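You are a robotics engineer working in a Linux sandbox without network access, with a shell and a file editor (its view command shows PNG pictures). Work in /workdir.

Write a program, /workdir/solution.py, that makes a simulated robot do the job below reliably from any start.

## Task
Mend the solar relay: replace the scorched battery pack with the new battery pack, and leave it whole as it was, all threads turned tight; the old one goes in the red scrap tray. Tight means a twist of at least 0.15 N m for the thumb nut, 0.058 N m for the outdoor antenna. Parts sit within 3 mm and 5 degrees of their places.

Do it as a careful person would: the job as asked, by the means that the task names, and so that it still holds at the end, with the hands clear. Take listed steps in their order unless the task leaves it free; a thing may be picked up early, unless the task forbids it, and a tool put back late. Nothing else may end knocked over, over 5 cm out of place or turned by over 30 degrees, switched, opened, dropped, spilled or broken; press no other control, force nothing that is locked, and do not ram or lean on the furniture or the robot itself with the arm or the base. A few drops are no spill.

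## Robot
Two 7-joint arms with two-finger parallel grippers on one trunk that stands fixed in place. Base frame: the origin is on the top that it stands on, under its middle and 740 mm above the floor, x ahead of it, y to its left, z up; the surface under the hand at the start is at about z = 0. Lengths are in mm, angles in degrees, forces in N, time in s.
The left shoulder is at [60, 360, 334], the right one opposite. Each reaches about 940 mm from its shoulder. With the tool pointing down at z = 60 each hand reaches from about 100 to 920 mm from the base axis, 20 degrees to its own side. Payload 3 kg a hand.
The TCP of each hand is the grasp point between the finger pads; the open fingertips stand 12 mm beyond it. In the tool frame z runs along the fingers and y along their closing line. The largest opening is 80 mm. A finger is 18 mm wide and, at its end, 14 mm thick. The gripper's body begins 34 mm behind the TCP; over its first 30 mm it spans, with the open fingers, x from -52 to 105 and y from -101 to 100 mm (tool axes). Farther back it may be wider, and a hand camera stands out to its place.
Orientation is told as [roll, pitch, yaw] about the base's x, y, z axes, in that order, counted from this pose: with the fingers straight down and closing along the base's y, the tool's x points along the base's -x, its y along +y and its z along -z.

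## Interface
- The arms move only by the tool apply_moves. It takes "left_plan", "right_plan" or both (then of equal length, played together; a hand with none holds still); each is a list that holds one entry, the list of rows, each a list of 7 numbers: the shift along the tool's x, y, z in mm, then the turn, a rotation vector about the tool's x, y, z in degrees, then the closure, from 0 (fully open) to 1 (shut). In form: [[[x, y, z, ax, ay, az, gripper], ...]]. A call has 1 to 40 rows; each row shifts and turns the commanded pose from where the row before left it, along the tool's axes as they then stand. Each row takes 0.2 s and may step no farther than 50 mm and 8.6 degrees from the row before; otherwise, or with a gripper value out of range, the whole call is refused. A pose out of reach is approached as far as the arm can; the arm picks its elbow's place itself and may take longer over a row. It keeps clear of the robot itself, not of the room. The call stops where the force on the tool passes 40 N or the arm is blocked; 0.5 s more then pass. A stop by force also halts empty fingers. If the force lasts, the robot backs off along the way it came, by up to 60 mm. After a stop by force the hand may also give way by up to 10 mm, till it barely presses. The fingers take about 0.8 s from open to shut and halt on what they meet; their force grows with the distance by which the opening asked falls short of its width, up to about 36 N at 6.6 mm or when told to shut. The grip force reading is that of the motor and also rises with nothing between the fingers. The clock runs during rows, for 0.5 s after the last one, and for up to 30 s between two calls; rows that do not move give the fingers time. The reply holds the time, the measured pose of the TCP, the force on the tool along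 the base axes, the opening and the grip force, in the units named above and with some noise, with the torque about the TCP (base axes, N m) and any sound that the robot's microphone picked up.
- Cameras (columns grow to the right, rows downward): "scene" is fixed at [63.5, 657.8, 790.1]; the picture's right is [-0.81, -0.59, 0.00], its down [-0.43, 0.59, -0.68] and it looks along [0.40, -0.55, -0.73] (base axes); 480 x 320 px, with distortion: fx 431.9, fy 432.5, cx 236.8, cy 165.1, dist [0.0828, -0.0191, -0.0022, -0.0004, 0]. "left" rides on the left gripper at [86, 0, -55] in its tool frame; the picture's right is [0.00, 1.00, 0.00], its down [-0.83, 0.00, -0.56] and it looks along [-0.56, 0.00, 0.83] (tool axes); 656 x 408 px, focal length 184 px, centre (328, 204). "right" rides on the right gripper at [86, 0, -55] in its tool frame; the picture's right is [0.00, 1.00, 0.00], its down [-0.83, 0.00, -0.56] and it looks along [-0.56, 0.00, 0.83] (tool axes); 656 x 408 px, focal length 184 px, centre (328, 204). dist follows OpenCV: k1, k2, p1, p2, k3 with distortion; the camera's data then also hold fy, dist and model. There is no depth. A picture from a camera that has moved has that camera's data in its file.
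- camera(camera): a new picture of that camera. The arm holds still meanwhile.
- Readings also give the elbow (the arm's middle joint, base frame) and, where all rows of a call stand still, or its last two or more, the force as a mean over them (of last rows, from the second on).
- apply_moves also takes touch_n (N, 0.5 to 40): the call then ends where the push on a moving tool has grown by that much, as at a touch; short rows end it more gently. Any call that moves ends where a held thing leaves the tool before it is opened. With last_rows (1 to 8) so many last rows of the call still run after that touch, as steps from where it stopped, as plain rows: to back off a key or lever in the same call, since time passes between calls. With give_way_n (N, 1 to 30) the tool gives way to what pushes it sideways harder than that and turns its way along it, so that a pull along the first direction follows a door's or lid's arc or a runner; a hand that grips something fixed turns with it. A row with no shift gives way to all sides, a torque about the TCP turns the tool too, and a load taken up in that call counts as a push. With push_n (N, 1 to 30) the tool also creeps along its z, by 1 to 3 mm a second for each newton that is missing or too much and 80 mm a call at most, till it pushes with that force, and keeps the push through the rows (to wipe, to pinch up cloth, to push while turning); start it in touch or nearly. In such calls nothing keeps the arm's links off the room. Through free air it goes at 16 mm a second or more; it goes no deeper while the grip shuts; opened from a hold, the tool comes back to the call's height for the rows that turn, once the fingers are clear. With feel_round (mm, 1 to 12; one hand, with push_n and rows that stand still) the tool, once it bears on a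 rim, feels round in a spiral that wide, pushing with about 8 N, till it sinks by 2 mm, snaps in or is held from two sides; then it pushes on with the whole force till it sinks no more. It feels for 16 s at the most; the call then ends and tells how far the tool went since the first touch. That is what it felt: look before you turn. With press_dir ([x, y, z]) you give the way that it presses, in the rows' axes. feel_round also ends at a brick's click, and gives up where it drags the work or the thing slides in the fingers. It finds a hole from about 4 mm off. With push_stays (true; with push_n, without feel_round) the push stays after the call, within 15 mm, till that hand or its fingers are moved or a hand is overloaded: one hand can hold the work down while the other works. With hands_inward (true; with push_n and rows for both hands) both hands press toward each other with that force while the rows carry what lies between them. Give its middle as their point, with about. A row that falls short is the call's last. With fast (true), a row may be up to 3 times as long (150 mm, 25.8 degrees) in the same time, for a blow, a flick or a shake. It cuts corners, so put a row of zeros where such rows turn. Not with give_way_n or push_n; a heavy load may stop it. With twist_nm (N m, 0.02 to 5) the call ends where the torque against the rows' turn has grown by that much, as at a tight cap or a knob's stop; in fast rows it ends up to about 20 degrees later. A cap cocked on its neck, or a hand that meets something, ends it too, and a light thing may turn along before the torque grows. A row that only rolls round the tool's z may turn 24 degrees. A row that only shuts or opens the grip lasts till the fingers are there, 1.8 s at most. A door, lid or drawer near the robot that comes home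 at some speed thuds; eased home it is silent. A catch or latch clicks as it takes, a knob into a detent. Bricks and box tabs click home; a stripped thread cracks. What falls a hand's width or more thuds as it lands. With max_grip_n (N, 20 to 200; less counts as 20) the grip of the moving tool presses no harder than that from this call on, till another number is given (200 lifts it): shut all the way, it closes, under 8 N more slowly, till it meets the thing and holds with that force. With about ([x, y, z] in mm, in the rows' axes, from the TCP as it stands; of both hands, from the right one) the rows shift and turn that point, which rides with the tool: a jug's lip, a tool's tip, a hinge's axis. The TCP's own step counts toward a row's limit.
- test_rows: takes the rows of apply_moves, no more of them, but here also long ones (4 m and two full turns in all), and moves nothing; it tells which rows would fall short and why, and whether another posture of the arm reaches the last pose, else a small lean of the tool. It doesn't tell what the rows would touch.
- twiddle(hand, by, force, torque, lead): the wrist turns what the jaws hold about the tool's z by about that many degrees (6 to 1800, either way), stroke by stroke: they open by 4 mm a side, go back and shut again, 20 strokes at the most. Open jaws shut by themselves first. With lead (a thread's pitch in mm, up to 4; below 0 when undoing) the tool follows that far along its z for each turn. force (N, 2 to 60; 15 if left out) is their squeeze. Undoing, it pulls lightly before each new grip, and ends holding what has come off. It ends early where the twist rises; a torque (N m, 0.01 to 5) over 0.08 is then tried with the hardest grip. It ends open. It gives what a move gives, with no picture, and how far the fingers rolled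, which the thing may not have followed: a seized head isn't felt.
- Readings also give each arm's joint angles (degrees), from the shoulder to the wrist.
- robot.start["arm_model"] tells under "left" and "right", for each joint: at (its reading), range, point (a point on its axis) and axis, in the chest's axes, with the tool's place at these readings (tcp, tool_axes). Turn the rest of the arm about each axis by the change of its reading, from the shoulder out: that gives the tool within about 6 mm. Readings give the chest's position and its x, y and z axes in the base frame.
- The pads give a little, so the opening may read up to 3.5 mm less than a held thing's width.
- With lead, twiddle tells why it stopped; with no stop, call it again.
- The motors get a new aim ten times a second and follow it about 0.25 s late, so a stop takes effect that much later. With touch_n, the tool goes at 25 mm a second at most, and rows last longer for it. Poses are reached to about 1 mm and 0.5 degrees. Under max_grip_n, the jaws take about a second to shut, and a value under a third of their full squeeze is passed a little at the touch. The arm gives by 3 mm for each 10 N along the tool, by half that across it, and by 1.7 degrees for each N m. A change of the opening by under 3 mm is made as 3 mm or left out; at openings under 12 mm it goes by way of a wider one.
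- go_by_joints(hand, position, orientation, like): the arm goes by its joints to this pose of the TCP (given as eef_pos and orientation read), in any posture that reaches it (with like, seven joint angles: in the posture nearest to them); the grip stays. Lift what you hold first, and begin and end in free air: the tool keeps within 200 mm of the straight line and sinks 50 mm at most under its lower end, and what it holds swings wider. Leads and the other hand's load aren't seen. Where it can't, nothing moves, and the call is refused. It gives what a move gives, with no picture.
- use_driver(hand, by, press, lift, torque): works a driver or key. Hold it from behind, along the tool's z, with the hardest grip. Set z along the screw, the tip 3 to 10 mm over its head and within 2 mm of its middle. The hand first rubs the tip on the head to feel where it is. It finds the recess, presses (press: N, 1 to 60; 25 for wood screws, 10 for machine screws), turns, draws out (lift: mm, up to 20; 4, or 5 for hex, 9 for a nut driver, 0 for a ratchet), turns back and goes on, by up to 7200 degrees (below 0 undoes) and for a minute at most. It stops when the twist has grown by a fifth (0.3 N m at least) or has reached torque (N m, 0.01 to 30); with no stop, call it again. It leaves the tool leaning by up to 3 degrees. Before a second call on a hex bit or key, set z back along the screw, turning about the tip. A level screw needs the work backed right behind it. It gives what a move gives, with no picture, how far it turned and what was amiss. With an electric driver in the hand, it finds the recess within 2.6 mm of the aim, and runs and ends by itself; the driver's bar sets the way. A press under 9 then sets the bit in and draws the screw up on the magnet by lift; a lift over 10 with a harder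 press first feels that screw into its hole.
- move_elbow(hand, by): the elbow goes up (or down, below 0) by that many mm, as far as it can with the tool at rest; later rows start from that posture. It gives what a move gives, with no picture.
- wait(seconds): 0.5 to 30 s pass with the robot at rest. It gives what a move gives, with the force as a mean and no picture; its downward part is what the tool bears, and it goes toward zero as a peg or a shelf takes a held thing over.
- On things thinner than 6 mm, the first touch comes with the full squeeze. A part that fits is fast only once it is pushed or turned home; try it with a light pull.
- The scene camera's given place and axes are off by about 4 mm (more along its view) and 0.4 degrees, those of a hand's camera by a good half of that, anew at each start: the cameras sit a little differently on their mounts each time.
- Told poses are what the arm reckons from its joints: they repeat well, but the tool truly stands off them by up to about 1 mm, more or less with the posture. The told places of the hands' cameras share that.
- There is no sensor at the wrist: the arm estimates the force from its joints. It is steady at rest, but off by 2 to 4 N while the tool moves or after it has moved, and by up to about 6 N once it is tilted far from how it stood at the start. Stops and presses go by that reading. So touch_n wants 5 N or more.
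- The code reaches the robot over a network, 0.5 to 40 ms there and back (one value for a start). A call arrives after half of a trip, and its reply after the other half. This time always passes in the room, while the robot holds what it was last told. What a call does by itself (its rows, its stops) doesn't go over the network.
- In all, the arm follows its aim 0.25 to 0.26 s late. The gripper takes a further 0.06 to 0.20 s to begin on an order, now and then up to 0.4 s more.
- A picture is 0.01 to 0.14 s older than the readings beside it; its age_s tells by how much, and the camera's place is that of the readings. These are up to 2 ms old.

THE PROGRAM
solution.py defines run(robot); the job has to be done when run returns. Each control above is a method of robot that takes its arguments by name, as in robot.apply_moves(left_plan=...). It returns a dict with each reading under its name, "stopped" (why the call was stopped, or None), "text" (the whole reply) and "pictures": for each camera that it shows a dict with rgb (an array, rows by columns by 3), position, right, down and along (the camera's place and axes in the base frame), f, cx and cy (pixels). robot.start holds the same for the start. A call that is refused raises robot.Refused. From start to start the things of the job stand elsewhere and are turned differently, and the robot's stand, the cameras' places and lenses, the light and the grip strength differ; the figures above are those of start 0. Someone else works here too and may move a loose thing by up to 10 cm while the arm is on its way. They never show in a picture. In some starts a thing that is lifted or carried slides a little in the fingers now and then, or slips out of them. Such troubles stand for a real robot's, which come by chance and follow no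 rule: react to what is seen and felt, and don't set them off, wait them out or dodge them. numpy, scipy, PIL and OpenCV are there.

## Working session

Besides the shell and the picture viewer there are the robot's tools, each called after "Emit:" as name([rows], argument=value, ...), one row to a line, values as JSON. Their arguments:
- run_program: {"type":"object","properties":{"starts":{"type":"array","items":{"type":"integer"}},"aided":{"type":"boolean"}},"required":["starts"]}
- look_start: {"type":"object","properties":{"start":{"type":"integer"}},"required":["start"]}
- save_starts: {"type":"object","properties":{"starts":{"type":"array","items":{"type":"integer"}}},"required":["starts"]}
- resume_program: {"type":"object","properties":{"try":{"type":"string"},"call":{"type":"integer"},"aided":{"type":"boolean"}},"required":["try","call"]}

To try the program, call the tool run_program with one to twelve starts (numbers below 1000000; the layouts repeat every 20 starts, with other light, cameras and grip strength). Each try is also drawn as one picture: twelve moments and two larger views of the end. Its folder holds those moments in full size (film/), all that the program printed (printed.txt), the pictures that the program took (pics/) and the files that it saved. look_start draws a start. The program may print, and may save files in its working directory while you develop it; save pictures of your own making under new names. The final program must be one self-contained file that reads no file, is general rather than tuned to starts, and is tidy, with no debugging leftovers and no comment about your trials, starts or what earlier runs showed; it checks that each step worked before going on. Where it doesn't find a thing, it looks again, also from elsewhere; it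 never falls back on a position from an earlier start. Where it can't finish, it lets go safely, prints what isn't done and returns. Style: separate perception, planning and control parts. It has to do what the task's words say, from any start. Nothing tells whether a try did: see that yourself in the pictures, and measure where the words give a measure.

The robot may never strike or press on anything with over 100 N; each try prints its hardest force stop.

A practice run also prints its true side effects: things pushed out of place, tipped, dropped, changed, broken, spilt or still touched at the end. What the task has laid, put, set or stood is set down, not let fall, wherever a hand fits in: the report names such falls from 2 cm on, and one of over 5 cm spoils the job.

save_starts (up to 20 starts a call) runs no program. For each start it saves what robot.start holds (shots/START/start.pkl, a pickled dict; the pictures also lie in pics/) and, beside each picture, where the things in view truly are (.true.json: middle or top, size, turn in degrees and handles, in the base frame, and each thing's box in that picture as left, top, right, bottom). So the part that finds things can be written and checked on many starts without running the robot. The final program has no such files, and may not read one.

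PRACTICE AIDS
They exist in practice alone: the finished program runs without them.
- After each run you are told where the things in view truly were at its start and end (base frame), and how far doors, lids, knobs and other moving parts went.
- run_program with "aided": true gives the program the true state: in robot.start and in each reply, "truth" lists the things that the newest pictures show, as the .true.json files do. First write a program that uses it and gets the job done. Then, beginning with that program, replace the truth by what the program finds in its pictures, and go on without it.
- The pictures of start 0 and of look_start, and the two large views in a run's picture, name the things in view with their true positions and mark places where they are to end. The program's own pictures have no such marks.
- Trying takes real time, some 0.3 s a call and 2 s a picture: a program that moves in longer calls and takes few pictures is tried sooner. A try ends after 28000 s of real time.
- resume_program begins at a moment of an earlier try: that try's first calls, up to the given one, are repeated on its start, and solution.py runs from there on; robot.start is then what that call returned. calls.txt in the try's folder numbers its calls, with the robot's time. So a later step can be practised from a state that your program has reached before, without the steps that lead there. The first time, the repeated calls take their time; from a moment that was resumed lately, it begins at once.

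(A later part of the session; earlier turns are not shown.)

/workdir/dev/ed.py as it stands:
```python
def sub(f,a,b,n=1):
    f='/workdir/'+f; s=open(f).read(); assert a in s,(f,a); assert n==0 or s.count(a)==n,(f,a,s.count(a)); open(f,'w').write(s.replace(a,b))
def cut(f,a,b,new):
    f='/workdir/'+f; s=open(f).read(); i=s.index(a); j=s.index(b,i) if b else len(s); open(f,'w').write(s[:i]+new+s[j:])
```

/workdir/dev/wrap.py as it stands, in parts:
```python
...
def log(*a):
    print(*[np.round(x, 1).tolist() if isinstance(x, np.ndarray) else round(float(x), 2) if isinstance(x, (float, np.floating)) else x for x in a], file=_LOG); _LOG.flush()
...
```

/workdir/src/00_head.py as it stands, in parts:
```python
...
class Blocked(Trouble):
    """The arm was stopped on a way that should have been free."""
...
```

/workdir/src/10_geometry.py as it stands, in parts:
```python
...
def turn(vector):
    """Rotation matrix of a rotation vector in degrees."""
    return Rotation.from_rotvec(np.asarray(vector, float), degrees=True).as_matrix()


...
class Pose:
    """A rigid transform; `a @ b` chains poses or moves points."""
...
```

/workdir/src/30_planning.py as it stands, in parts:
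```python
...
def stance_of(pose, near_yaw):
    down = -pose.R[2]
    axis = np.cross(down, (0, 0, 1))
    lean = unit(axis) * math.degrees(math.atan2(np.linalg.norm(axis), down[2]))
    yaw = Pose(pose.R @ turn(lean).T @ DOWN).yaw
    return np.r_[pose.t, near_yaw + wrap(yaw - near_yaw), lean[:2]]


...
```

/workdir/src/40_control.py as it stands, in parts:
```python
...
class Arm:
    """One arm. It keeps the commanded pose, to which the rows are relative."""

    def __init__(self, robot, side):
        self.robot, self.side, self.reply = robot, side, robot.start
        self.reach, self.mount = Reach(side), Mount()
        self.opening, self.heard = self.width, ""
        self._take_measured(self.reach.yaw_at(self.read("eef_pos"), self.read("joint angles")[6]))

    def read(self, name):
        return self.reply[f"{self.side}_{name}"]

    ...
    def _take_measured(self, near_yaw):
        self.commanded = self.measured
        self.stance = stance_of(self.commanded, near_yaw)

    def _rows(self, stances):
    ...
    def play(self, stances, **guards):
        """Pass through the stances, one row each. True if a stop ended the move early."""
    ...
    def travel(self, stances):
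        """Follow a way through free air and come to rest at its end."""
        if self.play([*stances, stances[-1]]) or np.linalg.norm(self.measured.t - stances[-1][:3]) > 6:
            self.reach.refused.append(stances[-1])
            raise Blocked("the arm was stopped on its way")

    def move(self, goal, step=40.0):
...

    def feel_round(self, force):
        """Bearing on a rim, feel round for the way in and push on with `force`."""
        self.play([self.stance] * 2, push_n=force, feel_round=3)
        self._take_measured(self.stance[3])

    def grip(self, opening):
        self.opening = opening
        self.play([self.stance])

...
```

```bash
cd /workdir && cat src/26_scene.py src/24_table.py src/15_models.py
```

```text
FOUND = 0.3


def best(*fits):
    return max(fits, key=lambda fit: fit.quality)


def settled(part, pose, floor):
    """The pose in which a part comes to rest on a floor if it is let go a little tipped."""
    way = max(part.ways, key=lambda way: way[2] @ pose.R[2])
    yaw = Pose(pose.R @ way.T).yaw
    return Pose.flat(*(pose @ part.model.centre)[:2], floor, yaw) @ resting(part.model, way)


def is_sure(fit):
    return fit.quality > 0.5 or (fit.quality > FOUND and fit.edges > 0.7)


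class Scene:
    """What is believed to be where; pictures keep it up to date."""

    def __init__(self):
        self.wood = self.around = self.leaflet = None
        self.base, self.tray = Thing("relay", BASE, Pose()), Thing("tray", TRAY, Pose())
        self.parts = relay_parts()
        self.old_pack, self.new_pack = self.parts[-2:]
        self.new_pack.where = "table"
        self.place_relay(Pose())

    def relay(self):
        """The base with the parts on it, the one that shows most first."""
        fitted = [part for part in self.parts if part.where == "relay"]
        return sorted([self.base, *fitted], key=lambda thing: thing.model is not COVER)

    def things(self, *without):
        everything = [self.leaflet, self.tray, self.base, *[part for part in self.parts if part.where]]
        return [thing for thing in everything if thing not in without]

    def heights(self, *without):
        return height_map(self.things(*without), self.around)

    def place_relay(self, pose):
        self.base.pose = Pose.flat(*pose.t[:2], 0, pose.yaw)
        for part in self.parts:
            if part.where == "relay":
                part.pose = self.base.pose @ part.slot

    def update(self, body, fit):
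        """Take over the place and yaw that a fit gives a resting body."""
        thing, period = body[0], body[0].model.period
        if self.base in body:
            self.place_relay(fit.things[body.index(self.base)].pose)
        elif thing.pose.tilt > 1:
            thing.pose = fit.pose
        else:
            turned = wrap(fit.pose.yaw - thing.pose.yaw, period) if period else 0
            thing.pose = Pose.flat(*fit.pose.t[:2], thing.pose.t[2], thing.pose.yaw + turned)

    def survey(self, views):
        """Find everything in pictures of the whole table. False if something is missing."""
        self.wood = bare_wood(views)
        self.leaflet = find_leaflet(self.wood, views)
        if self.leaflet is None:
            return False
        self.around = surroundings(self.wood)
        relay, mount, middle = self.relay(), views[0].mount, np.array([400, 50])
        trials = []
        for fit in search(relay, views, [self.leaflet], middle, 520):
            mount.error = Pose()
            trials.append((fit_mount(fit.things, views, [self.leaflet]), mount.error))
        fit, mount.error = max(trials, key=lambda trial: trial[0].quality, default=(None, Pose()))
        log("survey", [round(float(f.quality), 2) for f, _ in trials], mount.vector())  # DEV
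        if fit is None or fit.quality < FOUND:
            return False
        self.update(relay, fit)
        self.leaflet = fit_pose([self.leaflet], views, relay).things[0]
        known = [self.leaflet, *relay]
        for thing in (self.tray, self.new_pack):
            fits = search([thing], views, known, middle, 520)
            log("survey", thing.name, [round(float(f.quality), 2) for f in fits])  # DEV
            if not fits or fits[0].quality < FOUND:
                return False
            self.update([thing], fits[0])
            known.append(thing)
        return True

    def calibrate(self, views):
        """Fit a camera's mount and the relay's pose together."""
        relay = self.relay()
        fit = fit_mount(relay, views, self.things(*relay))
        log("calibrate", fit.quality, views[0].mount.vector())  # DEV
        views[0].mount.known = fit.quality > 0.55
        if views[0].mount.known:
            self.update(relay, fit)
        return views[0].mount.known

    def follow(self, thing, views, span=130):
        """Bring a resting thing's pose up to date, searching if it has been moved. False if it isn't seen."""
        body = self.relay() if thing in self.relay() else [thing]
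        others = self.things(*body)
        fit = fit_pose(body, views, others)
        if thing in (self.old_pack, self.new_pack) and body == [thing] and thing.pose.tilt < 1:
            fit = best(fit, fit_pose([thing.at(fit.pose @ Pose.flat(0, 0, 0, 180))], views, others))
        if not is_sure(fit) and span and thing.pose.tilt < 1:
            log("  weak", thing.name, fit.quality)  # DEV
            fit = best(fit, *search(body, views, others, body[0].pose.t, span))
        report("follow", body[0].name, fit, body[0])  # DEV
        if fit.quality < FOUND:
            return False
        self.update(body, fit)
        return True

    def review(self, views, missing):
        """Update all resting things that these pictures show well, but for a missing one."""
        for thing in [self.base, self.tray, *[part for part in self.parts if part.where == "table"]]:
            if thing is not missing and sum(np.linalg.norm(view.camera.t - thing.centre) < 380
                                            and view.contains(view.project(thing.centre), 30) for view in views) > 1:
                self.follow(thing, views)

    def follow_held(self, part, view):
        """Measure how a part sits in the fingers; it is left as believed where the picture doesn't tell."""
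        others, axes = self.things(part), view.hand.pose.R
        spread = IN_HAND if part.model.period else ROUND_IN_HAND
        fit = fit_pose([part], [view], others, spread, axes)
        if fit.edges < 0.65:
            log("  weak held", part.name, fit.quality, fit.edges)  # DEV
            slid = best(*[fit_pose([part.at(part.pose.shifted(z=-z))], [view], others, spread, axes) for z in (4, 8, 13)])
            fit = slid if slid.quality > 1.2 * fit.quality else fit
        report("held", part.name, fit, part)  # DEV
        if fit.edges > 0.5 and fit.area > 0.3:
            part.pose = fit.pose

    def locate(self, part, views, middle, span):
        """Find a part however it has come to lie. False if it isn't seen."""
        others = self.things(part)
        surface = np.max([tops(thing) for thing in others if thing is not self.leaflet], axis=0)
        props = grown(surface, part.model.radius)

        def on_surface(places):
            return places + np.outer(cell_values(surface, places), (0, 0, 1))

        def on_props(places):
            return np.vstack([places[cell_values(props, places) > z] + (0, 0, z) for z in range(0, 80, 8)])

        ways = [resting(part.model, way) for way in part.ways]
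        homes = [self.base.pose @ part.slot.shifted(z=part.turns * PITCH) @ Pose.flat(0, 0, 0, yaw) for yaw in (0, 180)]
        fits = [fit_pose([part.at(home)], views, others, LOOSE) for home in homes]
        fit = best(*fits, *search([part], views, others, middle, span, ways, on_surface))
        loosened = fit_pose(fit.things, views, others, FREE)
        log("  locate", part.name, fit.quality, fit.pose.t, fit.pose.tilt, "free", loosened.quality, loosened.pose.tilt)  # DEV
        if best(fit, loosened).quality < 0.6 and len(on_props(square(middle, span, 8))):
            tips = [(0, 0, 0), (22, 0, 0), (-22, 0, 0), (0, 22, 0), (0, -22, 0), (0, 45, 0), (0, -45, 0)]
            ways = [resting(part.model, turn(tip) @ way) for way in part.ways for tip in tips]
            loosened = best(loosened, *search([part], views, others, middle, span, ways, on_props, FREE))
        if loosened.quality > 1.12 * fit.quality + 0.02:
            fit = loosened
        report("locate", part.name, fit, part)  # DEV
        if fit.quality < FOUND:
            return False
        self.settle(part, fit.pose)
        return True

    def settle(self, part, pose):
        """Note a part's pose, turned as little as its symmetry allows, and tell from it where the part is."""
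        if part.model.period == 180:
            pose = min(pose, pose @ Pose.flat(0, 0, 0, 180), key=lambda p: -p.R[:, 0] @ part.pose.R[:, 0])
        elif not part.model.period and 3 < pose.tilt < 177:
            pose = pose @ Pose.flat(0, 0, 0, math.degrees(math.atan2(pose.R[2, 1], pose.R[2, 0])))
        in_slot = (self.base.pose @ part.slot).inverse() @ pose
        in_tray = self.tray.pose.inverse() @ pose @ part.model.centre
        turned = abs(wrap(in_slot.yaw, 180)) if part.model.period else 0
        if np.linalg.norm(in_slot.t[:2]) < 3.5 and max(in_slot.tilt, turned) < 6 and pose.t[2] < STUD_TOP:
            part.where = "studs"
        elif part is self.old_pack and (np.abs(in_tray) < (62, 42, 26)).all() and abs(wrap(pose.tilt, 90)) < 12:
            part.where = "tray"
        else:
            part.where = "table" if pose.tilt < 1 and abs(pose.t[2]) < 1 else "astray"
        part.pose = pose
        log("  settled", part.where, pose.t, pose.tilt)  # DEV

    def is_seated(self, part, views):
        fit = fit_pose([part], views, self.things(part), LOOSE)
        report("seated", part.name, fit, part)  # DEV
        turned = abs(fit.move.yaw) if part.model.period else 0
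        return (fit.quality > FOUND and np.linalg.norm(fit.pose.t - part.pose.t) < 2.5
                and max(turned, fit.pose.tilt) < 4)

    def relay_is_flat(self, view):
        relay = self.relay()
        fit = fit_pose(relay, [view], self.things(*relay), LOOSE)
        report("flat", relay[0].name, fit, relay[0])  # DEV
        return fit.quality > FOUND and fit.pose.tilt < 1.5 and fit.pose.t[2] - relay[0].pose.t[2] < 2


CELL = 4.0
CORNER = np.array([-100.0, -700.0])
CELLS = np.mgrid[:250, :375].transpose(1, 2, 0) * CELL + CORNER


def cell_values(raster, points):
    index = np.clip(np.rint((points[..., :2] - CORNER) / CELL), 0, np.array(raster.shape) - 1).astype(int)
    return raster[index[..., 0], index[..., 1]]


def grown(raster, by):
    size = 2 * round(by / CELL) + 1
    return cv2.dilate(raster, cv2.getStructuringElement(cv2.MORPH_ELLIPSE, (size, size)) if size > 3 else None)


def tops(thing):
    """Raster of how high a thing stands over the table."""
    near = np.linalg.norm(CELLS - thing.centre[:2], axis=-1) < thing.model.radius + CELL
    sky = np.r_[thing.centre[:2], 1e5]
    rays = unit(np.c_[CELLS[near], np.zeros(near.sum())] - sky)
    reach = np.min([solid.hit(thing.pose.inverse() @ sky, rays @ thing.pose.R)[0]
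                    for solid in thing.model.solids], axis=0)
    raster = np.zeros(CELLS.shape[:2], np.float32)
    raster[near] = np.maximum(sky[2] + reach * rays[:, 2], 0)
    return raster


def surroundings(wood):
    """Raster of the robot's own posts, of the wall behind the table and of what may stand beside it."""
    raster = np.max([tops(fixture) for fixture in FIXTURES], axis=0)
    sides = np.flatnonzero(wood.sum(0) > 25)
    raster[:, :sides[0]] = raster[:, sides[-1]:] = 320
    raster[np.flatnonzero(wood.sum(1) > 20)[-1] - 3:] = 2000
    return raster


def height_map(things, around):
    """Raster of how high anything stands over the table, a little oversize."""
    raster = np.max([around, *[grown(tops(thing), 4) if thing.model is LEAFLET else tops(thing)
                               for thing in things]], axis=0)
    return grown(raster + np.float32(3) * (raster > 0), 4)


def bare_wood(views):
    """Raster of the table top: true where some picture shows bare wood."""
    points = np.dstack([CELLS, np.zeros(CELLS.shape[:2])])
    seen = [look_up(view, cv2.blur(view.fit[WOOD], (3, 3)) * usable_pixels(view, [], HAND), points) for view in views]
    wood = (np.max(seen, axis=0) > 0.5).astype(np.uint8)
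    return cv2.morphologyEx(wood, cv2.MORPH_OPEN, np.ones((3, 3), np.uint8)) > 0


def find_leaflet(wood, views):
    """The standing leaflet hides a strip of wood, with bare wood before it and at both ends."""
    along = np.linspace(-200, 200, 21)
    hidden = np.array([(x, y, 0) for x in along for y in (-90, -70, -40)])
    before = np.array([(x, -103, 0) for x in along])
    beside = np.array([(x, y, 0) for x in (-220, 220) for y in (-100, -90, -75)])
    places = CELLS[110:230:2, 50:300:2].reshape(-1, 2)
    best, pose = 0.0, None
    for yaw in range(-130, -49, 2):
        share = [cell_values(wood, places[:, None] + (Pose.flat(0, 0, 0, yaw) @ points)[:, :2]).mean(1)
                 for points in (hidden, before, beside)]
        score = (1 - share[0]) ** 2 * share[1] * (0.2 + 0.8 * share[2])
        if score.max() > best:
            best, pose = score.max(), Pose.flat(*places[score.argmax()], 0, yaw)
    if best < 0.35:
        return None
    return fit_pose([Thing("leaflet", LEAFLET, pose)], views, reaches=(12, 8, 5, 3)).things[0]


STUDS = ((44, 0), (-44, 0))
POST = (-70, 26)
STUD_TOP = 76
PITCH = 1.0
ALL_ROUND = tuple(range(0, 360, 15))

BASE = Model(
    [box(GREY, 184.3, 100, 5, 10, cut=3, bevel=0.7, marks=[(ANY, rect(72, 41.6, 10))])]
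    + [box(DARK, 164.3, 3.4, 10, 13.35, y=side * 42.3) for side in (1, -1)]
    + [box(DARK, 3.4, 80, 10, 13.35, x=side * 84.4) for side in (1, -1)]
    + [rod(ANY, [(3, 10), (3, STUD_TOP)], x, y, 8, traced=False) for x, y in STUDS]
    + [rod(ANY, [(4, 10), (4, STUD_TOP)], *POST, 8, traced=False)], 6)
COVER = Model(
    [box(GREY, 180.3, 96, 0, 57, cut=2, bevel=0.4,
         marks=[(NAVY, rect(125.1, 17.6, 57, 10.1, side * 35.1)) for side in (1, -1)]
         + [(DARK, ring(3.6, 57, x, y, 10)) for x, y in STUDS] + [(DARK, ring(4.15, 57, *POST, 10))]),
     box(GREY, 14, 44, 57, 75, traced=False)], 6)
NUT = Model([rod(BLUE, [(12.9, 4.8), (12.9, 15.45), (12.35, 16)], marks=[(DARK, ring(3.3, 16, n=10))]),
             rod(BLUE, [(7.2, 0), (7.2, 4.8)])], 3, period=0)
ANTENNA = Model([rod(DARK, [(5.4, 24.2), (4.93, 92.8), (2.9, 96)], n=12),
                 rod(DARK, [(7.3, 0), (7.3, 24.2)], n=12)], 3, period=0)
SLEEVE = Model([rod(GREY, [(8, 0), (8, 14)], marks=[(ANY, ring(3.6, 14, n=10))])], 2.5, period=0)
CLAMP = Model([box(ORANGE, 107.4, 20, 0, 4, cut=1.5, marks=[(ANY, ring(3.4, 4, x, y, 10)) for x, y in STUDS]),
               box(ORANGE, 39.1, 13, 4, 15, bevel=0.4)], 3, period=180)
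BOARD = Model([box(RED, 111.5, 43.9, 0, 1.6, cut=1.5, marks=[(ANY, ring(3.7, 1.6, x, y, 10)) for x, y in STUDS]),
               box(RED, 30.5, 23.9, 1.6, 12.25, marks=[(GREY, rect(30.3, 23.7, 12.25))])], 4, period=180)
NEW_PACK = Model([box(BLUE, 67.9, 37.8, 0, 20, cut=1.5, bevel=1.7,
                      marks=[(GREY, rect(39.3, 20, 20, -7)), (YELLOW, rect(7.7, 16.6, 20, 22.6))])], 3)
OLD_PACK = Model([box(BROWN, 67.6, 37.3, 0, 20, cut=1.5, bevel=1.9,
                      marks=[(GREY, rect(23, 20, 20, -15.3)), (SOOT, ring(12.5, 20, 13.5))])], 3)
TRAY_FLOOR = 4
TRAY = Model([box(RED, 139.3, 99.5, 0, TRAY_FLOOR, cut=3)]
             + [box(RED, 135, 3.3, TRAY_FLOOR, 23.6, y=side * 48.1) for side in (1, -1)]
             + [box(RED, 3.3, 95, TRAY_FLOOR, 23.6, x=side * 68) for side in (1, -1)], 6, period=180)
LEAFLET = Model([Solid(GREY, rect(420, 170, 0, y=-11), rect(420, 2, 265, y=39))], 14)
FIXTURES = [Thing("robot", Model([rod(ANY, [(radius, 0), (radius, 900)], traced=False)]), Pose.flat(x, y))
            for x, y, radius in ((0, 0, 55), (60, 360, 100), (60, -360, 100))]
```

```bash
cd /workdir && cat dev/wrap.py dev/resume.py dev/ev.sh build.sh; awk '/===== 11/{f=1} f' runs/034_start213/log.txt | cut -c1-260 | head -40
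```

```text
# ---- development only ----
import pickle as _pk, time as _tm
_LOG = open('log.txt', 'w')
def log(*a):
    print(*[np.round(x, 1).tolist() if isinstance(x, np.ndarray) else round(float(x), 2) if isinstance(x, (float, np.floating)) else x for x in a], file=_LOG); _LOG.flush()
_NAMES = {'relay': 'relay base', 'cover': 'solar cover', 'tray': 'red scrap tray', 'new pack': 'new batt', 'old pack': 'scorched', 'board': 'board', 'sleeve': 'sleeve', 'clamp': 'clamp', 'thumb nut': 'thumb nut', 'antenna': 'antenna'}
_HALF = {'relay': 38, 'cover': 37.5, 'tray': 12, 'new pack': 10, 'old pack': 10, 'board': 6, 'sleeve': 7, 'clamp': 7.5, 'thumb nut': 8, 'antenna': 48}
def report(tag, name, fit, thing):
    c = fit.pose @ (0, 0, _HALF[name]); out = []
    ts = [t for t in PROXY.truth or [] if _NAMES[name] in t['name'] and 'centre' in t]
    if ts:
        t = min(ts, key=lambda t: np.linalg.norm(c - t['centre']))
        out = ['ERR', c - t['centre'], round(wrap(fit.pose.yaw - t['yaw'], thing.model.period), 1) if thing.model.period else '-', 'tilt', t['tilt']]
    log('  ', tag, name, 'q', fit.quality, 'e', fit.edges, 'n', fit.count, 'moved', fit.pose.t - thing.pose.t, round(fit.move.yaw, 1), 'tilt', round(fit.pose.tilt, 1), *out)
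def snapshot(job, view):
    s = job.scene
    PROXY.pics[-1].update(mount=(view.mount.error.R, view.mount.error.t), base=(s.base.pose.R, s.base.pose.t), tray=(s.tray.pose.R, s.tray.pose.t), leaflet=s.leaflet and (s.leaflet.pose.R, s.leaflet.pose.t), parts=[(p.where, p.pose.R, p.pose.t) for p in s.parts])
    _pk.dump(PROXY.pics, open('pics.pkl', 'wb'))
class _Proxy:
    def __init__(s, r):
        s.r = r; s.start = r.start; s.Refused = r.Refused; s.n = 0; s.last = r.start; s.truth = r.start.get('truth', []); s.pics = []
    def __getattr__(s, name):
        f = getattr(s.r, name)
        def call(**k):
            try: rep = f(**k); s.n += 1
            except s.Refused as e: log('REFUSED', name, str(e)[:300]); raise
            if 'truth' in rep: s.truth = rep['truth']
            if name == 'camera':
                h = k['camera']; p = rep['pictures'][h]
                s.pics.append(dict(n=s.n, side=h, position=list(p['position']), truth=rep.get('truth'), pos=s.last.get(h+'_eef_pos'), ori=s.last.get(h+'_orientation'), w=s.last.get(h+'_grip_width')))
                log(f'#{s.n} pic {len(s.pics) - 1}')
            elif name == 'test_rows':
                log(f'#{s.n} test', '' if 'fall short' not in rep['text'] else rep['text'][:400])
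            else:
                s.last = rep
                h = k.get('hand') or ('left' if 'left_plan' in k else 'right' if 'right_plan' in k else getattr(s, 'h', 'right')); s.h = h
                ex = [x[:200].replace("the force on the tool changed by as much as was asked; the commanded pose now lies on the row's line, as far along as the tool got", 'TOUCH') for x in rep['text'].split('\n') if not x.startswith(('clock', 'left_', 'right_', 'chest', 'left joints', 'right joints'))]
                log(f'#{s.n}', name[:2], h[0], rep['clock'], *rep[h+'_eef_pos'], '|', *rep[h+'_orientation'], 'F', *rep.get(h+'_mean force', rep[h+'_contact_force']), 'T', rep[h+'_wrist_torque'][2], 'w', rep[h+'_grip_width'], 'J', round(rep[h+'_joint angles'][2]), round(rep[h+'_joint angles'][6]), *[f'{a[:5]}={b}' for a, b in k.items() if 'plan' not in a and a != 'hand'], *ex)
            return rep
        return call
import io as _io, base64 as _b64, zlib as _zl
RESUME = None
class _Pk(_pk.Pickler):
    def persistent_id(s, o):
        if isinstance(o, _Proxy): return 'PROXY'
        if isinstance(o, Model):
            return next((k for k, v in globals().items() if v is o), None)
        if isinstance(o, type) and globals().get(o.__name__) is o: return o.__name__
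class _Un(_pk.Unpickler):
    def persistent_load(s, k): return globals()[k]
_bring, _step = Job.bring, [0]
def _brought(job, part, goal, *a):
    if a: log('== make room', part.name); return _bring(job, part, goal, *a)
    _step[0] += 1
    if RESUME and _step[0] < RESUME[0]: return
    f = _io.BytesIO()
    for a in job.arms: a.reply = {k: v for k, v in a.reply.items() if k not in ('pictures', 'arm_model', 'truth')}
    _Pk(f).dump(job.__dict__)
    _pk.dump((_step[0], PROXY.n, _b64.b64encode(_zl.compress(f.getvalue()))), open(f'step{_step[0]}.pkl', 'wb'))
    log('=====', _step[0], part.name, goal, 'call', PROXY.n, 't', round(PROXY.last['clock']))
    _bring(job, part, goal)
Job.bring = _brought
_run = run
def run(robot):
    global PROXY
    PROXY = _Proxy(robot)
    if RESUME:
        PROXY.n = RESUME[1]
        def init(job, robot):
            _init(job, PROXY_DUMMY()); job.__dict__.update(_Un(_io.BytesIO(_zl.decompress(_b64.b64decode(RESUME[2])))).load())
            fresh = relay_parts(); job.scene.around = surroundings(job.scene.wood)
            for a in job.arms: a.reach = Reach(a.side)
            for p, q in zip(job.scene.parts, fresh): p.__dict__.update({k: v for k, v in q.__dict__.items() if k not in ('pose', 'where') and (k not in p.__dict__ or k in ('height', 'opening', 'width', 'yaws', 'turns', 'torque', 'ways', 'holds'))})
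        _init = Job.__init__
        class PROXY_DUMMY:
            start = {f'{h}_{k}': v for h in ('left', 'right') for k, v in dict(eef_pos=[500, 0, 300], orientation=[0, 0, 0], grip_width=80, **{'joint angles': [0] * 7}).items()}
            Refused = robot.Refused
        Job.__init__ = init; Job.survey = Job.choose_arms = lambda job: None
    try:
        _run(PROXY)
    except Exception:
        import traceback; log(traceback.format_exc()); raise
import sys,pickle,subprocess
r=pickle.load(open(f'{sys.argv[1]}/step{sys.argv[2]}.pkl','rb'))
subprocess.run(['./build.sh','dev']); s=open('solution.py').read().replace('RESUME = None',f'RESUME = {r!r}'); open('solution.py','w').write(s); print('call',r[1])
#!/bin/sh
# notable events of a run
for d in "$@"; do echo "--- $d"; awk '/^=====/{s=$0;p=0} /RETRY|LOST|BLOCKED|TROUBLE|NOT SEATED|locate|settled (astray|studs)|refused|pick (blocked|missed)|make room|REFUSED|  twist |felt|  weak [^h]|Traceback|thud|crack/{if(!p){print s;p=1};print substr($0,1,170)}' $d/log.txt | uniq | head -${N:-24}; done
#!/bin/sh
# ./build.sh dev | final
cd /workdir
if [ "$1" = final ]; then cat src/*.py | grep -v '# DEV$' > solution.py; else cat src/*.py dev/wrap.py > solution.py; fi
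python3 -m py_compile solution.py && wc -l solution.py
===== 11 clamp relay call 295 t 442
  plan pick table True [429.5, 292.9, 17.3, 180.3, -0.0, 0.0] 0 13.0
#296 test 
#297 ap r 444.6 423.6 295.6 61.8 | 0.4 -0.1 -178.8 F -0.6 -0.3 0.7 T -0.17 w 28.4 J 20 -110
BLOCKED clamp
#298 ap r 445.9 423.5 295.4 121.8 | 0.3 -0.1 -178.8 F 0.4 0.1 -0.3 T -0.21 w 28.4 J 22 -111
BLOCKED clamp
#299 ap r 447.4 423.1 296.1 181.6 | 0.3 -0.1 -178.8 F -0.2 -1.2 -0.1 T -0.07 w 28.4 J 23 -111
BLOCKED clamp
#300 ap r 448.7 423.6 296.3 240.8 | 0.4 -0.1 -178.8 F -0.1 0.0 0.3 T -0.15 w 28.4 J 22 -113
BLOCKED clamp
#301 ap r 449.6 423.2 295.9 259.2 | 0.3 -0.1 -178.8 F 0.3 -0.3 1.2 T -0.11 w 28.4 J 22 -113
BLOCKED clamp
#302 test 
#303 ap r 451.6 398.7 250.4 209.6 | 0.4 -0.1 -133.5 F 0.8 -1.1 0.7 T -0.18 w 28.4 J 31 -153
#304 pic 4
#305 test 
#306 ap r 455.4 398.2 250.2 208.7 | 0.3 0.3 106.4 F -0.3 -0.6 1.5 T -0.1 w 28.4 J 10 -42
BLOCKED clamp
#307 ap r 456.7 398.6 250.8 259.2 | 0.2 0.3 106.5 F 0.7 0.4 1.2 T -0.2 w 28.4 J 11 -42
BLOCKED clamp
#308 test 
#309 ap r 460.4 397.9 250.8 208.9 | -0.2 0.1 -13.7 F 0.5 -0.4 0.7 T -0.14 w 28.4 J -9 71
BLOCKED clamp
#310 ap r 461.8 398.1 250.8 259.3 | -0.2 0.1 -13.6 F 1.7 -0.3 1.5 T -0.35 w 28.4 J -9 72
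BLOCKED clamp
#311 test 
#312 ap r 462.9 398.2 250.1 209.6 | -0.2 0.1 -13.6 F 0.8 -0.9 0.9 T 0.0 w 28.4 J -9 71
BLOCKED clamp
#313 ap r 464.2 398.6 250.5 258.9 | -0.2 0.1 -13.6 F -0.8 -0.1 0.9 T -0.14 w 28.4 J -9 72
BLOCKED clamp
#314 test 
#315 ap r 465.4 398.4 250.3 209.3 | -0.2 0.1 -13.6 F 0.9 -0.6 0.6 T -0.05 w 28.4 J -8 72
BLOCKED clamp
#316 ap r 466.7 398.0 250.1 259.4 | -0.2 0.1 -13.6 F 0.3 0.5 0.4 T -0.15 w 28.4 J -8 72
BLOCKED clamp
#317 test 
#318 ap r 467.8 398.1 249.9 209.1 | -0.2 0.1 -13.6 F 0.8 -0.1 1.0 T 0.06 w 28.4 J -8 72
BLOCKED clamp
#319 ap r 469.1 398.5 250.5 259.4 | -0.2 0.1 -13.6 F -0.1 0.2 1.3 T -0.15 w 28.4 J -10 71
```

```bash
cd /workdir && ls runs | tail -20; for d in runs/033_start*; do echo "--- $d"; awk '/===== 10 /{f=1} /===== 11 /{f=0} f' $d/log.txt | grep -E "touch |held|follow relay|snap|in hand|seated" | cut -c1-170 | head -16; done
```

```text
030_start3
030_start4
030_start7
030_start9
031_start3
031_start7
032_start7
033_start200
033_start201
033_start202
033_start204
033_start205
033_start206
033_start207
033_start208
033_start209
033_start213
033_start217
033_start218
034_start213
--- runs/033_start200
   held new pack q 0.84 e 0.91 n 113 moved [-0.3, 0.2, -0.2] 0.1 tilt 0.4 ERR [-0.4, -0.3, -0.7] -0.5 tilt 0
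   in hand [0.3, 0.2, 23.6] [179.9, -0.3, -0.1]
   follow relay q 0.77 e 0.86 n 206 moved [-0.7, 0.1, -0.0] 0.0 tilt 0.0 ERR [0.1, 0.4, -0.0] 0.4 tilt 0
   touch True 1.19 [0.2, 0.6, 1.2]
#303 ap r 493.3 371.8 83.9 33.3 | 0.2 0.0 15.4 F -1.3 -3.5 0.0 T 0.01 w 37.4 J 31 67 touch=22 heard: snap stopped in row 10 (right hand): TOUCH
   snap  snap
   follow relay q 0.88 e 0.95 n 397 moved [0.2, -0.1, 0.0] -0.2 tilt 0.0 ERR [0.3, 0.3, 0.0] 0.2 tilt 0
   seated new pack q 0.87 e 0.95 n 132 moved [0.0, 0.0, 0.1] 0.2 tilt 0.6 ERR [0.2, 0.3, 0.1] 0.4 tilt 0
--- runs/033_start201
   held new pack q 0.86 e 0.93 n 114 moved [0.3, 0.7, -0.5] -0.1 tilt 0.1 ERR [0.4, 1.1, -0.7] -0.7 tilt 0
   in hand [-0.8, 0.0, 23.9] [-180.0, 0.2, 0.2]
   follow relay q 0.85 e 0.89 n 206 moved [-0.3, -0.5, -0.0] -0.1 tilt 0.0 ERR [0.4, 0.5, -0.0] -0.0 tilt 0
   touch True 1.09 [-0.1, -0.1, 1.1]
#282 ap r 424.2 225.0 107.6 33.5 | 0.0 0.0 64.9 F -0.7 -0.5 0.5 T -0.01 w 37.4 J 26 31 touch=22 heard: snap stopped in row 8 (right hand): TOUCH
   snap  snap
   follow relay q 0.92 e 0.98 n 388 moved [-0.3, -0.7, -0.0] 0.0 tilt 0.0 ERR [0.1, -0.1, -0.0] 0.0 tilt 0
   seated new pack q 0.88 e 0.98 n 133 moved [-0.0, 0.4, -0.6] -0.1 tilt 0.6 ERR [0.2, 0.2, -0.6] -0.1 tilt 0
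--- runs/033_start202
--- runs/033_start204
   held new pack q 0.89 e 0.95 n 114 moved [0.2, 0.2, -0.7] 0.2 tilt 0.5 ERR [0.2, -1.0, -0.6] -0.0 tilt 0
   in hand [-0.3, -0.0, 24.1] [179.9, -0.1, 0.3]
   follow relay q 0.85 e 0.89 n 203 moved [-0.6, -0.0, 0.0] -0.0 tilt 0.0 ERR [0.0, -1.0, 0.0] -0.3 tilt 0
   touch True 0.88 [-0.2, 0.3, 0.9]
#351 ap r 506.4 175.7 65.0 33.9 | 0.1 0.2 63.8 F -0.2 -2.1 -1.0 T 0.06 w 37.4 J 13 26 touch=22 heard: snap stopped in row 10 (right hand): TOUCH
   snap  snap
   follow relay q 0.9 e 0.95 n 394 moved [-0.3, -0.3, -0.0] -0.0 tilt 0.0 ERR [-0.3, -1.3, -0.0] -0.4 tilt 0
   seated new pack q 0.86 e 0.93 n 132 moved [0.2, 0.6, -0.9] 0.2 tilt 0.4 ERR [-0.1, -0.8, -0.9] -0.1 tilt 0
--- runs/033_start205
  weak held thumb nut 0.43 0.55
   held thumb nut q 0.43 e 0.55 n 22 moved [0.0, -0.1, 0.0] 0.0 tilt 0.2 ERR [0.3, 0.2, -0.2] - tilt 0
   in hand [-0.0, -0.1, 14.5] [-0.0, -0.0, 0.0]
   touch True -0.36
   held new pack q 0.6 e 0.83 n 115 moved [0.2, -0.5, -2.2] -0.3 tilt 0.6 ERR [-0.1, -0.9, -0.4] -0.1 tilt 1
   in hand [0.2, 0.5, 25.6] [-179.7, -0.1, 0.4]
   touch True -0.06
   held new pack q 0.55 e 0.8 n 114 moved [-0.9, -0.9, -1.8] -0.0 tilt 0.7 ERR [0.2, -0.1, 0.0] -0.0 tilt 0
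   in hand [-1.3, 0.0, 25.2] [0.1, 0.4, -0.4]
   follow relay q 0.85 e 0.87 n 198 moved [-0.0, 0.1, -0.0] 0.2 tilt 0.0 ERR [-0.6, 0.8, -0.0] 0.3 tilt 0
   touch True 4.64 [-1.1, 0.8, 4.6]
   held new pack q 0.55 e 0.8 n 114 moved [-0.1, -0.1, -0.0] 0.0 tilt 0.3 ERR [0.1, 0.1, 0.1] 0.3 tilt 0
   in hand [-1.4, 0.0, 25.2] [0.1, 0.5, -0.2]
   follow relay q 0.85 e 0.88 n 195 moved [-0.1, 0.0, -0.0] 0.0 tilt 0.0 ERR [-0.7, 0.8, -0.0] 0.3 tilt 0
   touch True 4.49 [-1.4, 0.3, 4.5]
   held new pack q 0.55 e 0.8 n 114 moved [0.0, 0.0, -0.0] 0.0 tilt 0.3 ERR [-0.5, -0.1, -0.0] 0.4 tilt 0
--- runs/033_start206
   held new pack q 0.76 e 0.94 n 114 moved [-0.4, 0.3, 0.6] -0.3 tilt 0.0 ERR [-0.2, -0.1, 0.0] -0.3 tilt 0
   in hand [-20.5, -0.2, 22.8] [-179.7, -0.0, 0.1]
   touch True 0.05
   held new pack q 0.86 e 0.95 n 114 moved [0.4, 0.5, -0.1] -0.2 tilt 0.3 ERR [-0.2, 0.3, -0.1] 0.1 tilt 0
   in hand [-0.6, -0.1, 23.5] [-179.8, -0.1, 0.1]
   follow relay q 0.82 e 0.87 n 203 moved [-0.3, -0.5, -0.0] -0.0 tilt 0.0 ERR [0.3, -0.3, -0.0] 0.2 tilt 0
   touch True 0.98 [0.3, -0.0, 1.0]
#311 ap r 482.4 334.7 63.1 33.3 | 0.0 0.1 62.3 F -2.1 -1.6 0.4 T -0.03 w 37.4 J -3 -8 touch=22 heard: snap stopped in row 10 (right hand): TOUCH
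   snap  snap
   follow relay q 0.89 e 0.95 n 397 moved [0.1, -0.2, 0.0] -0.0 tilt 0.0 ERR [0.5, 0.5, 0.0] 0.2 tilt 0
   seated new pack q 0.83 e 0.94 n 134 moved [0.3, 0.5, -0.6] -0.1 tilt 0.1 ERR [0.7, 1.0, -0.6] 0.1 tilt 0
--- runs/033_start207
--- runs/033_start208
   held new pack q 0.34 e 0.65 n 89 moved [-0.0, -0.1, -0.3] 0.2 tilt 0.3 ERR [0.2, 0.4, -0.4] -0.0 tilt 0
   in hand [3.2, 0.1, 17.8] [-0.2, 0.1, -18.2]
   touch True -0.13
   held new pack q 0.85 e 0.94 n 113 moved [-0.2, 1.0, -0.2] -0.0 tilt 0.2 ERR [-0.0, 0.9, -0.3] 0.2 tilt 0
   in hand [-1.0, 0.1, 23.6] [180.0, 0.1, 0.1]
   follow relay q 0.83 e 0.88 n 206 moved [-0.1, -0.3, -0.0] -0.1 tilt 0.0 ERR [-0.1, 1.0, -0.0] -0.6 tilt 0
   touch True 0.45 [0.4, 0.6, 0.4]
#303 ap r 445.2 384.5 165.4 33.2 | -0.1 -0.1 94.2 F -0.4 -2.2 1.1 T 0.03 w 37.5 J -12 -46 touch=22 heard: snap stopped in row 11 (right hand): TOUCH
   snap  snap
   follow relay q 0.9 e 0.95 n 397 moved [-0.5, -0.9, 0.0] 0.0 tilt 0.0 ERR [-0.6, 0.1, 0.0] -0.5 tilt 0
   seated new pack q 0.83 e 0.93 n 134 moved [0.0, 0.5, -0.7] -0.4 tilt 0.3 ERR [-0.6, 0.6, -0.7] 0.1 tilt 0
--- runs/033_start209
   held new pack q 0.84 e 0.91 n 114 moved [0.4, 0.2, 0.3] -0.1 tilt 0.5 ERR [-0.8, -0.3, -0.0] -0.2 tilt 0
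   in hand [-0.5, -0.0, 23.2] [0.1, -0.1, 0.3]
   touch True 0.25
   held new pack q 0.82 e 0.95 n 116 moved [-2.0, -2.8, -0.7] -0.2 tilt 0.1 ERR [-0.6, -1.1, -0.6] -0.1 tilt 0
   in hand [-3.4, -0.2, 24.1] [0.2, 0.1, -0.1]
   follow relay q 0.84 e 0.88 n 203 moved [-0.4, 0.2, -0.0] -0.0 tilt 0.0 ERR [-0.3, -0.2, -0.0] -0.1 tilt 0
   touch True 3.81 [-1.9, -0.5, 3.8]
   held new pack q 0.81 e 0.94 n 115 moved [0.0, 0.0, 0.0] -0.0 tilt 0.1 ERR [-1.3, -0.5, -0.8] -0.1 tilt 0
   in hand [-3.4, -0.2, 24.1] [0.3, 0.1, -0.1]
   follow relay q 0.83 e 0.86 n 204 moved [-0.2, -0.1, -0.0] 0.0 tilt 0.0 ERR [-0.5, -0.3, -0.0] -0.1 tilt 0
   touch True 4.65 [-2.5, 0.0, 4.7]
   held new pack q 0.79 e 0.92 n 116 moved [-0.0, -0.0, 0.0] -0.0 tilt 0.5 ERR [-1.0, -0.7, -0.6] -0.2 tilt 1
   in hand [-3.4, -0.2, 24.0] [0.3, -0.0, 0.0]
   follow relay q 0.85 e 0.88 n 204 moved [0.3, -0.1, -0.0] -0.1 tilt 0.0 ERR [-0.2, -0.4, -0.0] -0.2 tilt 0
   touch True 3.59 [-2.0, -0.2, 3.6]
   held new pack q 0.79 e 0.91 n 116 moved [-0.0, -0.1, 0.0] 0.0 tilt 0.2 ERR [-0.4, -0.3, -0.3] -0.2 tilt 0
--- runs/033_start213
   held new pack q 0.69 e 0.9 n 113 moved [0.1, -0.4, -0.2] -0.0 tilt 0.5 ERR [0.7, 0.3, -0.1] -0.6 tilt 0
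   in hand [-0.2, 0.4, 23.6] [0.1, -0.6, 0.5]
   follow relay q 0.83 e 0.86 n 197 moved [0.1, 0.5, 0.0] 0.1 tilt 0.0 ERR [0.9, 1.4, 0.0] -0.3 tilt 0
   touch True 3.63 [-0.2, 0.3, 3.6]
   held new pack q 0.69 e 0.89 n 113 moved [0.0, 0.0, 0.0] 0.0 tilt 0.1 ERR [0.4, 0.1, -0.6] -0.1 tilt 0
   in hand [-0.2, 0.4, 23.6] [0.0, -0.7, 0.5]
   follow relay q 0.85 e 0.88 n 190 moved [-0.3, -0.1, 0.0] 0.0 tilt 0.0 ERR [0.6, 1.3, 0.0] -0.3 tilt 0
   touch True 3.64 [0.3, 0.1, 3.6]
   held new pack q 0.71 e 0.92 n 113 moved [0.1, 0.0, 0.0] -0.0 tilt 0.1 ERR [1.0, -0.1, 0.1] -0.2 tilt 0
   in hand [-0.2, 0.4, 23.5] [0.1, -0.6, 0.5]
   follow relay q 0.84 e 0.87 n 190 moved [-0.1, -0.2, 0.0] -0.1 tilt 0.0 ERR [0.5, 1.1, 0.0] -0.4 tilt 0
   touch True 3.78 [-0.9, -0.3, 3.8]
   held new pack q 0.65 e 0.86 n 113 moved [0.1, -0.0, -0.0] 0.0 tilt 0.1 ERR [1.2, -0.0, 0.2] -0.1 tilt 0
   in hand [-0.2, 0.5, 23.5] [0.0, -0.4, 0.5]
   follow relay q 0.83 e 0.86 n 191 moved [0.2, 0.1, 0.0] 0.1 tilt 0.0 ERR [0.7, 1.2, 0.0] -0.3 tilt 0
   touch True 1.27 [0.8, 0.6, 1.3]
--- runs/033_start217
--- runs/033_start218
```

```bash
cd /workdir && awk '/===== 10/{f=1} /===== 11/{f=0} f' runs/034_start213/log.txt | cut -c1-420 | tail -22
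```

```text
#284 ap r 409.8 290.5 276.2 23.3 | -0.1 0.1 172.7 F 0.39 0.62 1.68 T 0.01 w 37.4 J 15 -92
  plan put relay [279.8, 94.9, 33.4, 226.6, -0.0, 0.0] 0.0
#285 test 
#286 ap r 412.4 279.4 95.1 111.4 | 0.1 -0.2 -133.4 F 0.3 0.5 1.3 T -0.12 w 37.4 J 31 -149
#287 pic 2
   held new pack q 0.68 e 0.89 n 113 moved [0.2, -0.4, 0.0] -0.4 tilt 0.7 ERR [0.7, 0.6, 0.0] 0.2 tilt 1
   in hand [-0.2, 0.5, 23.4] [0.4, -0.4, 0.5]
   follow relay q 0.86 e 0.89 n 190 moved [-0.1, 0.4, 0.0] 0.1 tilt 0.0 ERR [0.7, 1.4, 0.0] -0.3 tilt 0
#288 ap r 413.4 279.2 96.1 105.4 | 0.3 0.3 -132.9 F -0.1 -1.1 0.8 T 0.03 w 37.4 J 30 -148
#289 ap r 418.1 279.1 95.7 36.4 | 0.6 0.6 -133.0 F -0.6 -0.1 1.6 T 0.01 w 37.4 J 22 -140 touch=6 stopped in row 21 (right hand): TOUCH
   touch True 3.04 [-0.2, -0.1, 3.0]
#290 ap r 435.2 281.0 91.0 34.4 | 0.3 0.6 -129.9 F 0.02 -1.82 8.2 T -0.08 w 37.4 J 24 -142 push_=8 feel_=3 the right tool went since the first touch: [1.5, -4.6, -0.1]
   felt 1.04 [1.7, -4.8, 1.0]
#291 ap r 437.2 279.8 90.4 33.1 | 0.2 0.7 -129.3 F 0.1 -2.3 2.3 T -0.07 w 37.4 J 24 -142 touch=22 heard: snap stopped in row 8 (right hand): TOUCH
   snap  snap
stopped in row 8 (right hand): the force on the tool changed by as much as was asked; the commanded pose now lies on the row's line, as far along as the tool got
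#292 ap r 438.1 279.0 90.9 33.5 | 0.3 0.7 -129.0 F 2.73 -1.41 1.72 T -0.15 w 37.4 J 24 -142
#293 ap r 439.6 278.2 90.9 33.3 | 0.7 0.4 -129.0 F 1.37 -0.51 2.2 T -0.11 w 45.4 J 24 -142
#294 ap r 441.5 277.9 91.2 100.9 | 0.7 0.4 -129.0 F 0.9 -0.8 0.0 T -0.09 w 45.4 J 33 -149
#295 pic 3
   follow relay q 0.84 e 0.91 n 395 moved [-0.5, -4.4, -0.0] 3.0 tilt 0.0 ERR [1.2, 1.0, -0.0] -0.4 tilt 0
   seated new pack q 0.81 e 0.94 n 127 moved [-0.4, -0.8, -1.2] 1.0 tilt 0.3 ERR [0.8, 0.2, -1.2] -0.4 tilt 0
```

```bash
cd /workdir && cat dev/ed.py && cat src/10_geometry.py | head -75 && python3 - <<'E'
exec(open('dev/ed.py').read())
f='src/40_control.py'
sub(f,'''    """One arm. It keeps the commanded pose, to which the rows are relative."""

''','''    """One arm. It reckons the commanded pose, to which the rows are relative."""

    PRECISION = np.repeat([0.4, math.radians(0.25)], 3)

''')
sub(f,'''        self.commanded = self.measured
        self.stance = stance_of(self.commanded, near_yaw)
''','''        self.commanded, self.certainty = self.measured, np.zeros((6, 6))
        self.stance = stance_of(self.commanded, near_yaw)
        self._reconcile(0.2)

    def _reconcile(self, weight=1.0):
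        """Correct the commanded pose by a reading at rest (recursive least squares for a rigid offset)."""
        measured, commanded = self.measured, self.commanded
        gap = np.r_[measured.t - commanded.t, Rotation.from_matrix(measured.R @ commanded.R.T).as_rotvec()]
        effect = np.eye(6)
        effect[:3, 3:] = np.cross(np.eye(3), commanded.t).T
        effect /= self.PRECISION[:, None]
        kept = 0.85 if np.linalg.norm(gap[:3]) < 2.5 else 0.1
        self.certainty = kept * self.certainty + weight * effect.T @ effect
        offset = np.linalg.solve(self.certainty, weight * effect.T @ (gap / self.PRECISION))
        self.commanded = Pose(turn(np.degrees(offset[3:])), offset[:3]) @ commanded
        log("   gap", gap[:3], np.degrees(gap[3:]), weight)  # DEV
''')
sub(f,'''        if self.play([*stances, stances[-1]]) or np.linalg.norm(self.measured.t - stances[-1][:3]) > 6:
            self.reach.refused.append(stances[-1])
            raise Blocked("the arm was stopped on its way")
''','''        if self.play([*stances, stances[-1]]):
            self.reach.refused.append(stances[-1])
            raise Blocked("the arm was stopped on its way")
        self._reconcile()
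''')
cut(f,'    def feel_round(self','    def grip(self','')
E
sed -n '/def _resume/,/def play/p' src/40_control.py; sed -n '/def feel_down/,/def roll/p' src/40_control.py
```

```text
def sub(f,a,b,n=1):
    f='/workdir/'+f; s=open(f).read(); assert a in s,(f,a); assert n==0 or s.count(a)==n,(f,a,s.count(a)); open(f,'w').write(s.replace(a,b))
def cut(f,a,b,new):
    f='/workdir/'+f; s=open(f).read(); i=s.index(a); j=s.index(b,i) if b else len(s); open(f,'w').write(s[:i]+new+s[j:])
# =============================================================================
# Geometry
# =============================================================================

def turn(vector):
    """Rotation matrix of a rotation vector in degrees."""
    return Rotation.from_rotvec(np.asarray(vector, float), degrees=True).as_matrix()


def wrap(angle, period=360.0):
    return (angle + period / 2) % period - period / 2


def unit(v):
    return v / np.maximum(np.linalg.norm(v, axis=-1, keepdims=True), 1e-9)


class Pose:
    """A rigid transform; `a @ b` chains poses or moves points."""

    def __init__(self, R=None, t=(0, 0, 0)):
        self.R = np.eye(3) if R is None else R
        self.t = np.array(t, float)

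    @staticmethod
    def flat(x, y, z=0.0, yaw=0.0):
        return Pose(turn([0, 0, yaw]), (x, y, z))

    def __matmul__(self, other):
        if isinstance(other, Pose):
            return Pose(self.R @ other.R, self.R @ other.t + self.t)
        return np.asarray(other, float) @ self.R.T + self.t

    def inverse(self):
        return Pose(self.R.T, -self.R.T @ self.t)

    def shifted(self, x=0.0, y=0.0, z=0.0):
        return Pose(self.R, self.t + (x, y, z))

    @property
    def yaw(self):
        return math.degrees(math.atan2(self.R[1, 0], self.R[0, 0]))

    @property
    def tilt(self):
        return math.degrees(math.acos(np.clip(self.R[2, 2], -1, 1)))


(WOOD, GREY, DARK, BLUE, NAVY, RED, ORANGE, BROWN, SOOT, YELLOW, ANY, HAND) = range(12)


def ring(radius, z, x=0.0, y=0.0, n=20):
    a = np.arange(n) * 2 * np.pi / n
    return np.c_[x + radius * np.cos(a), y + radius * np.sin(a), np.full(n, float(z))]


def rect(lx, ly, z, x=0.0, y=0.0, cut=0.0):
    """A level rectangle, anticlockwise, with its corners cut off by `cut`."""
    a, b = lx / 2, ly / 2
    half = [(a, cut - b), (a, b - cut), (a - cut, b), (cut - a, b)] if cut else [(a, -b), (a, b)]
    return np.array([(x + s * p, y + s * q, z) for s in (1, -1) for p, q in half], float)


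def along_edge(a, b, spacing):
    n = max(1, round(float(np.linalg.norm(b - a)) / spacing))
    return a + np.outer((np.arange(n) + 0.5) / n, b - a)


class Solid:
    """A convex body lofted through level outlines. Marks are patches on its top."""

    def __init__(self, colour, *outlines, marks=(), traced=True):
        self.colour, self.outlines, self.marks, self.traced = colour, outlines, marks, traced
        self.corners = np.vstack(outlines)
        self.centre = self.corners.mean(0)
    def _resume(self, stances):
        """After a stop, take up the commanded pose where the arm has got to."""
        if "row's line" in (self.reply["stopped"] or ""):
            way = unit(stances[-1][:3] - stances[0][:3])
            self.stance = np.r_[stances[0][:3] + way * ((self.measured.t - stances[0][:3]) @ way), stances[-1][3:]]
            self.commanded = tool_pose(self.stance)
        else:
            wound = self.reach.yaw_at(self.measured.t, self.read("joint angles")[6])
            self._take_measured(np.clip(wound, *sorted((stances[0][3], stances[-1][3]))))

    def play(self, stances, **guards):
    def feel_down(self, legs, force):
        """Go down by legs of (height, step) till the push grows by `force`. True on a touch."""
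        stances = [self.stance]
        for z, step in legs:
            if z < stances[-1][2]:
                stances += between(stances[-1], changed(self.stance, z=z), step)
        return self.play(stances[1:], touch_n=force)

    def grip(self, opening):
        self.opening = opening
        self.play([self.stance])

    def roll(self, angle, pitch=0.0, step=23.0, **guards):
```

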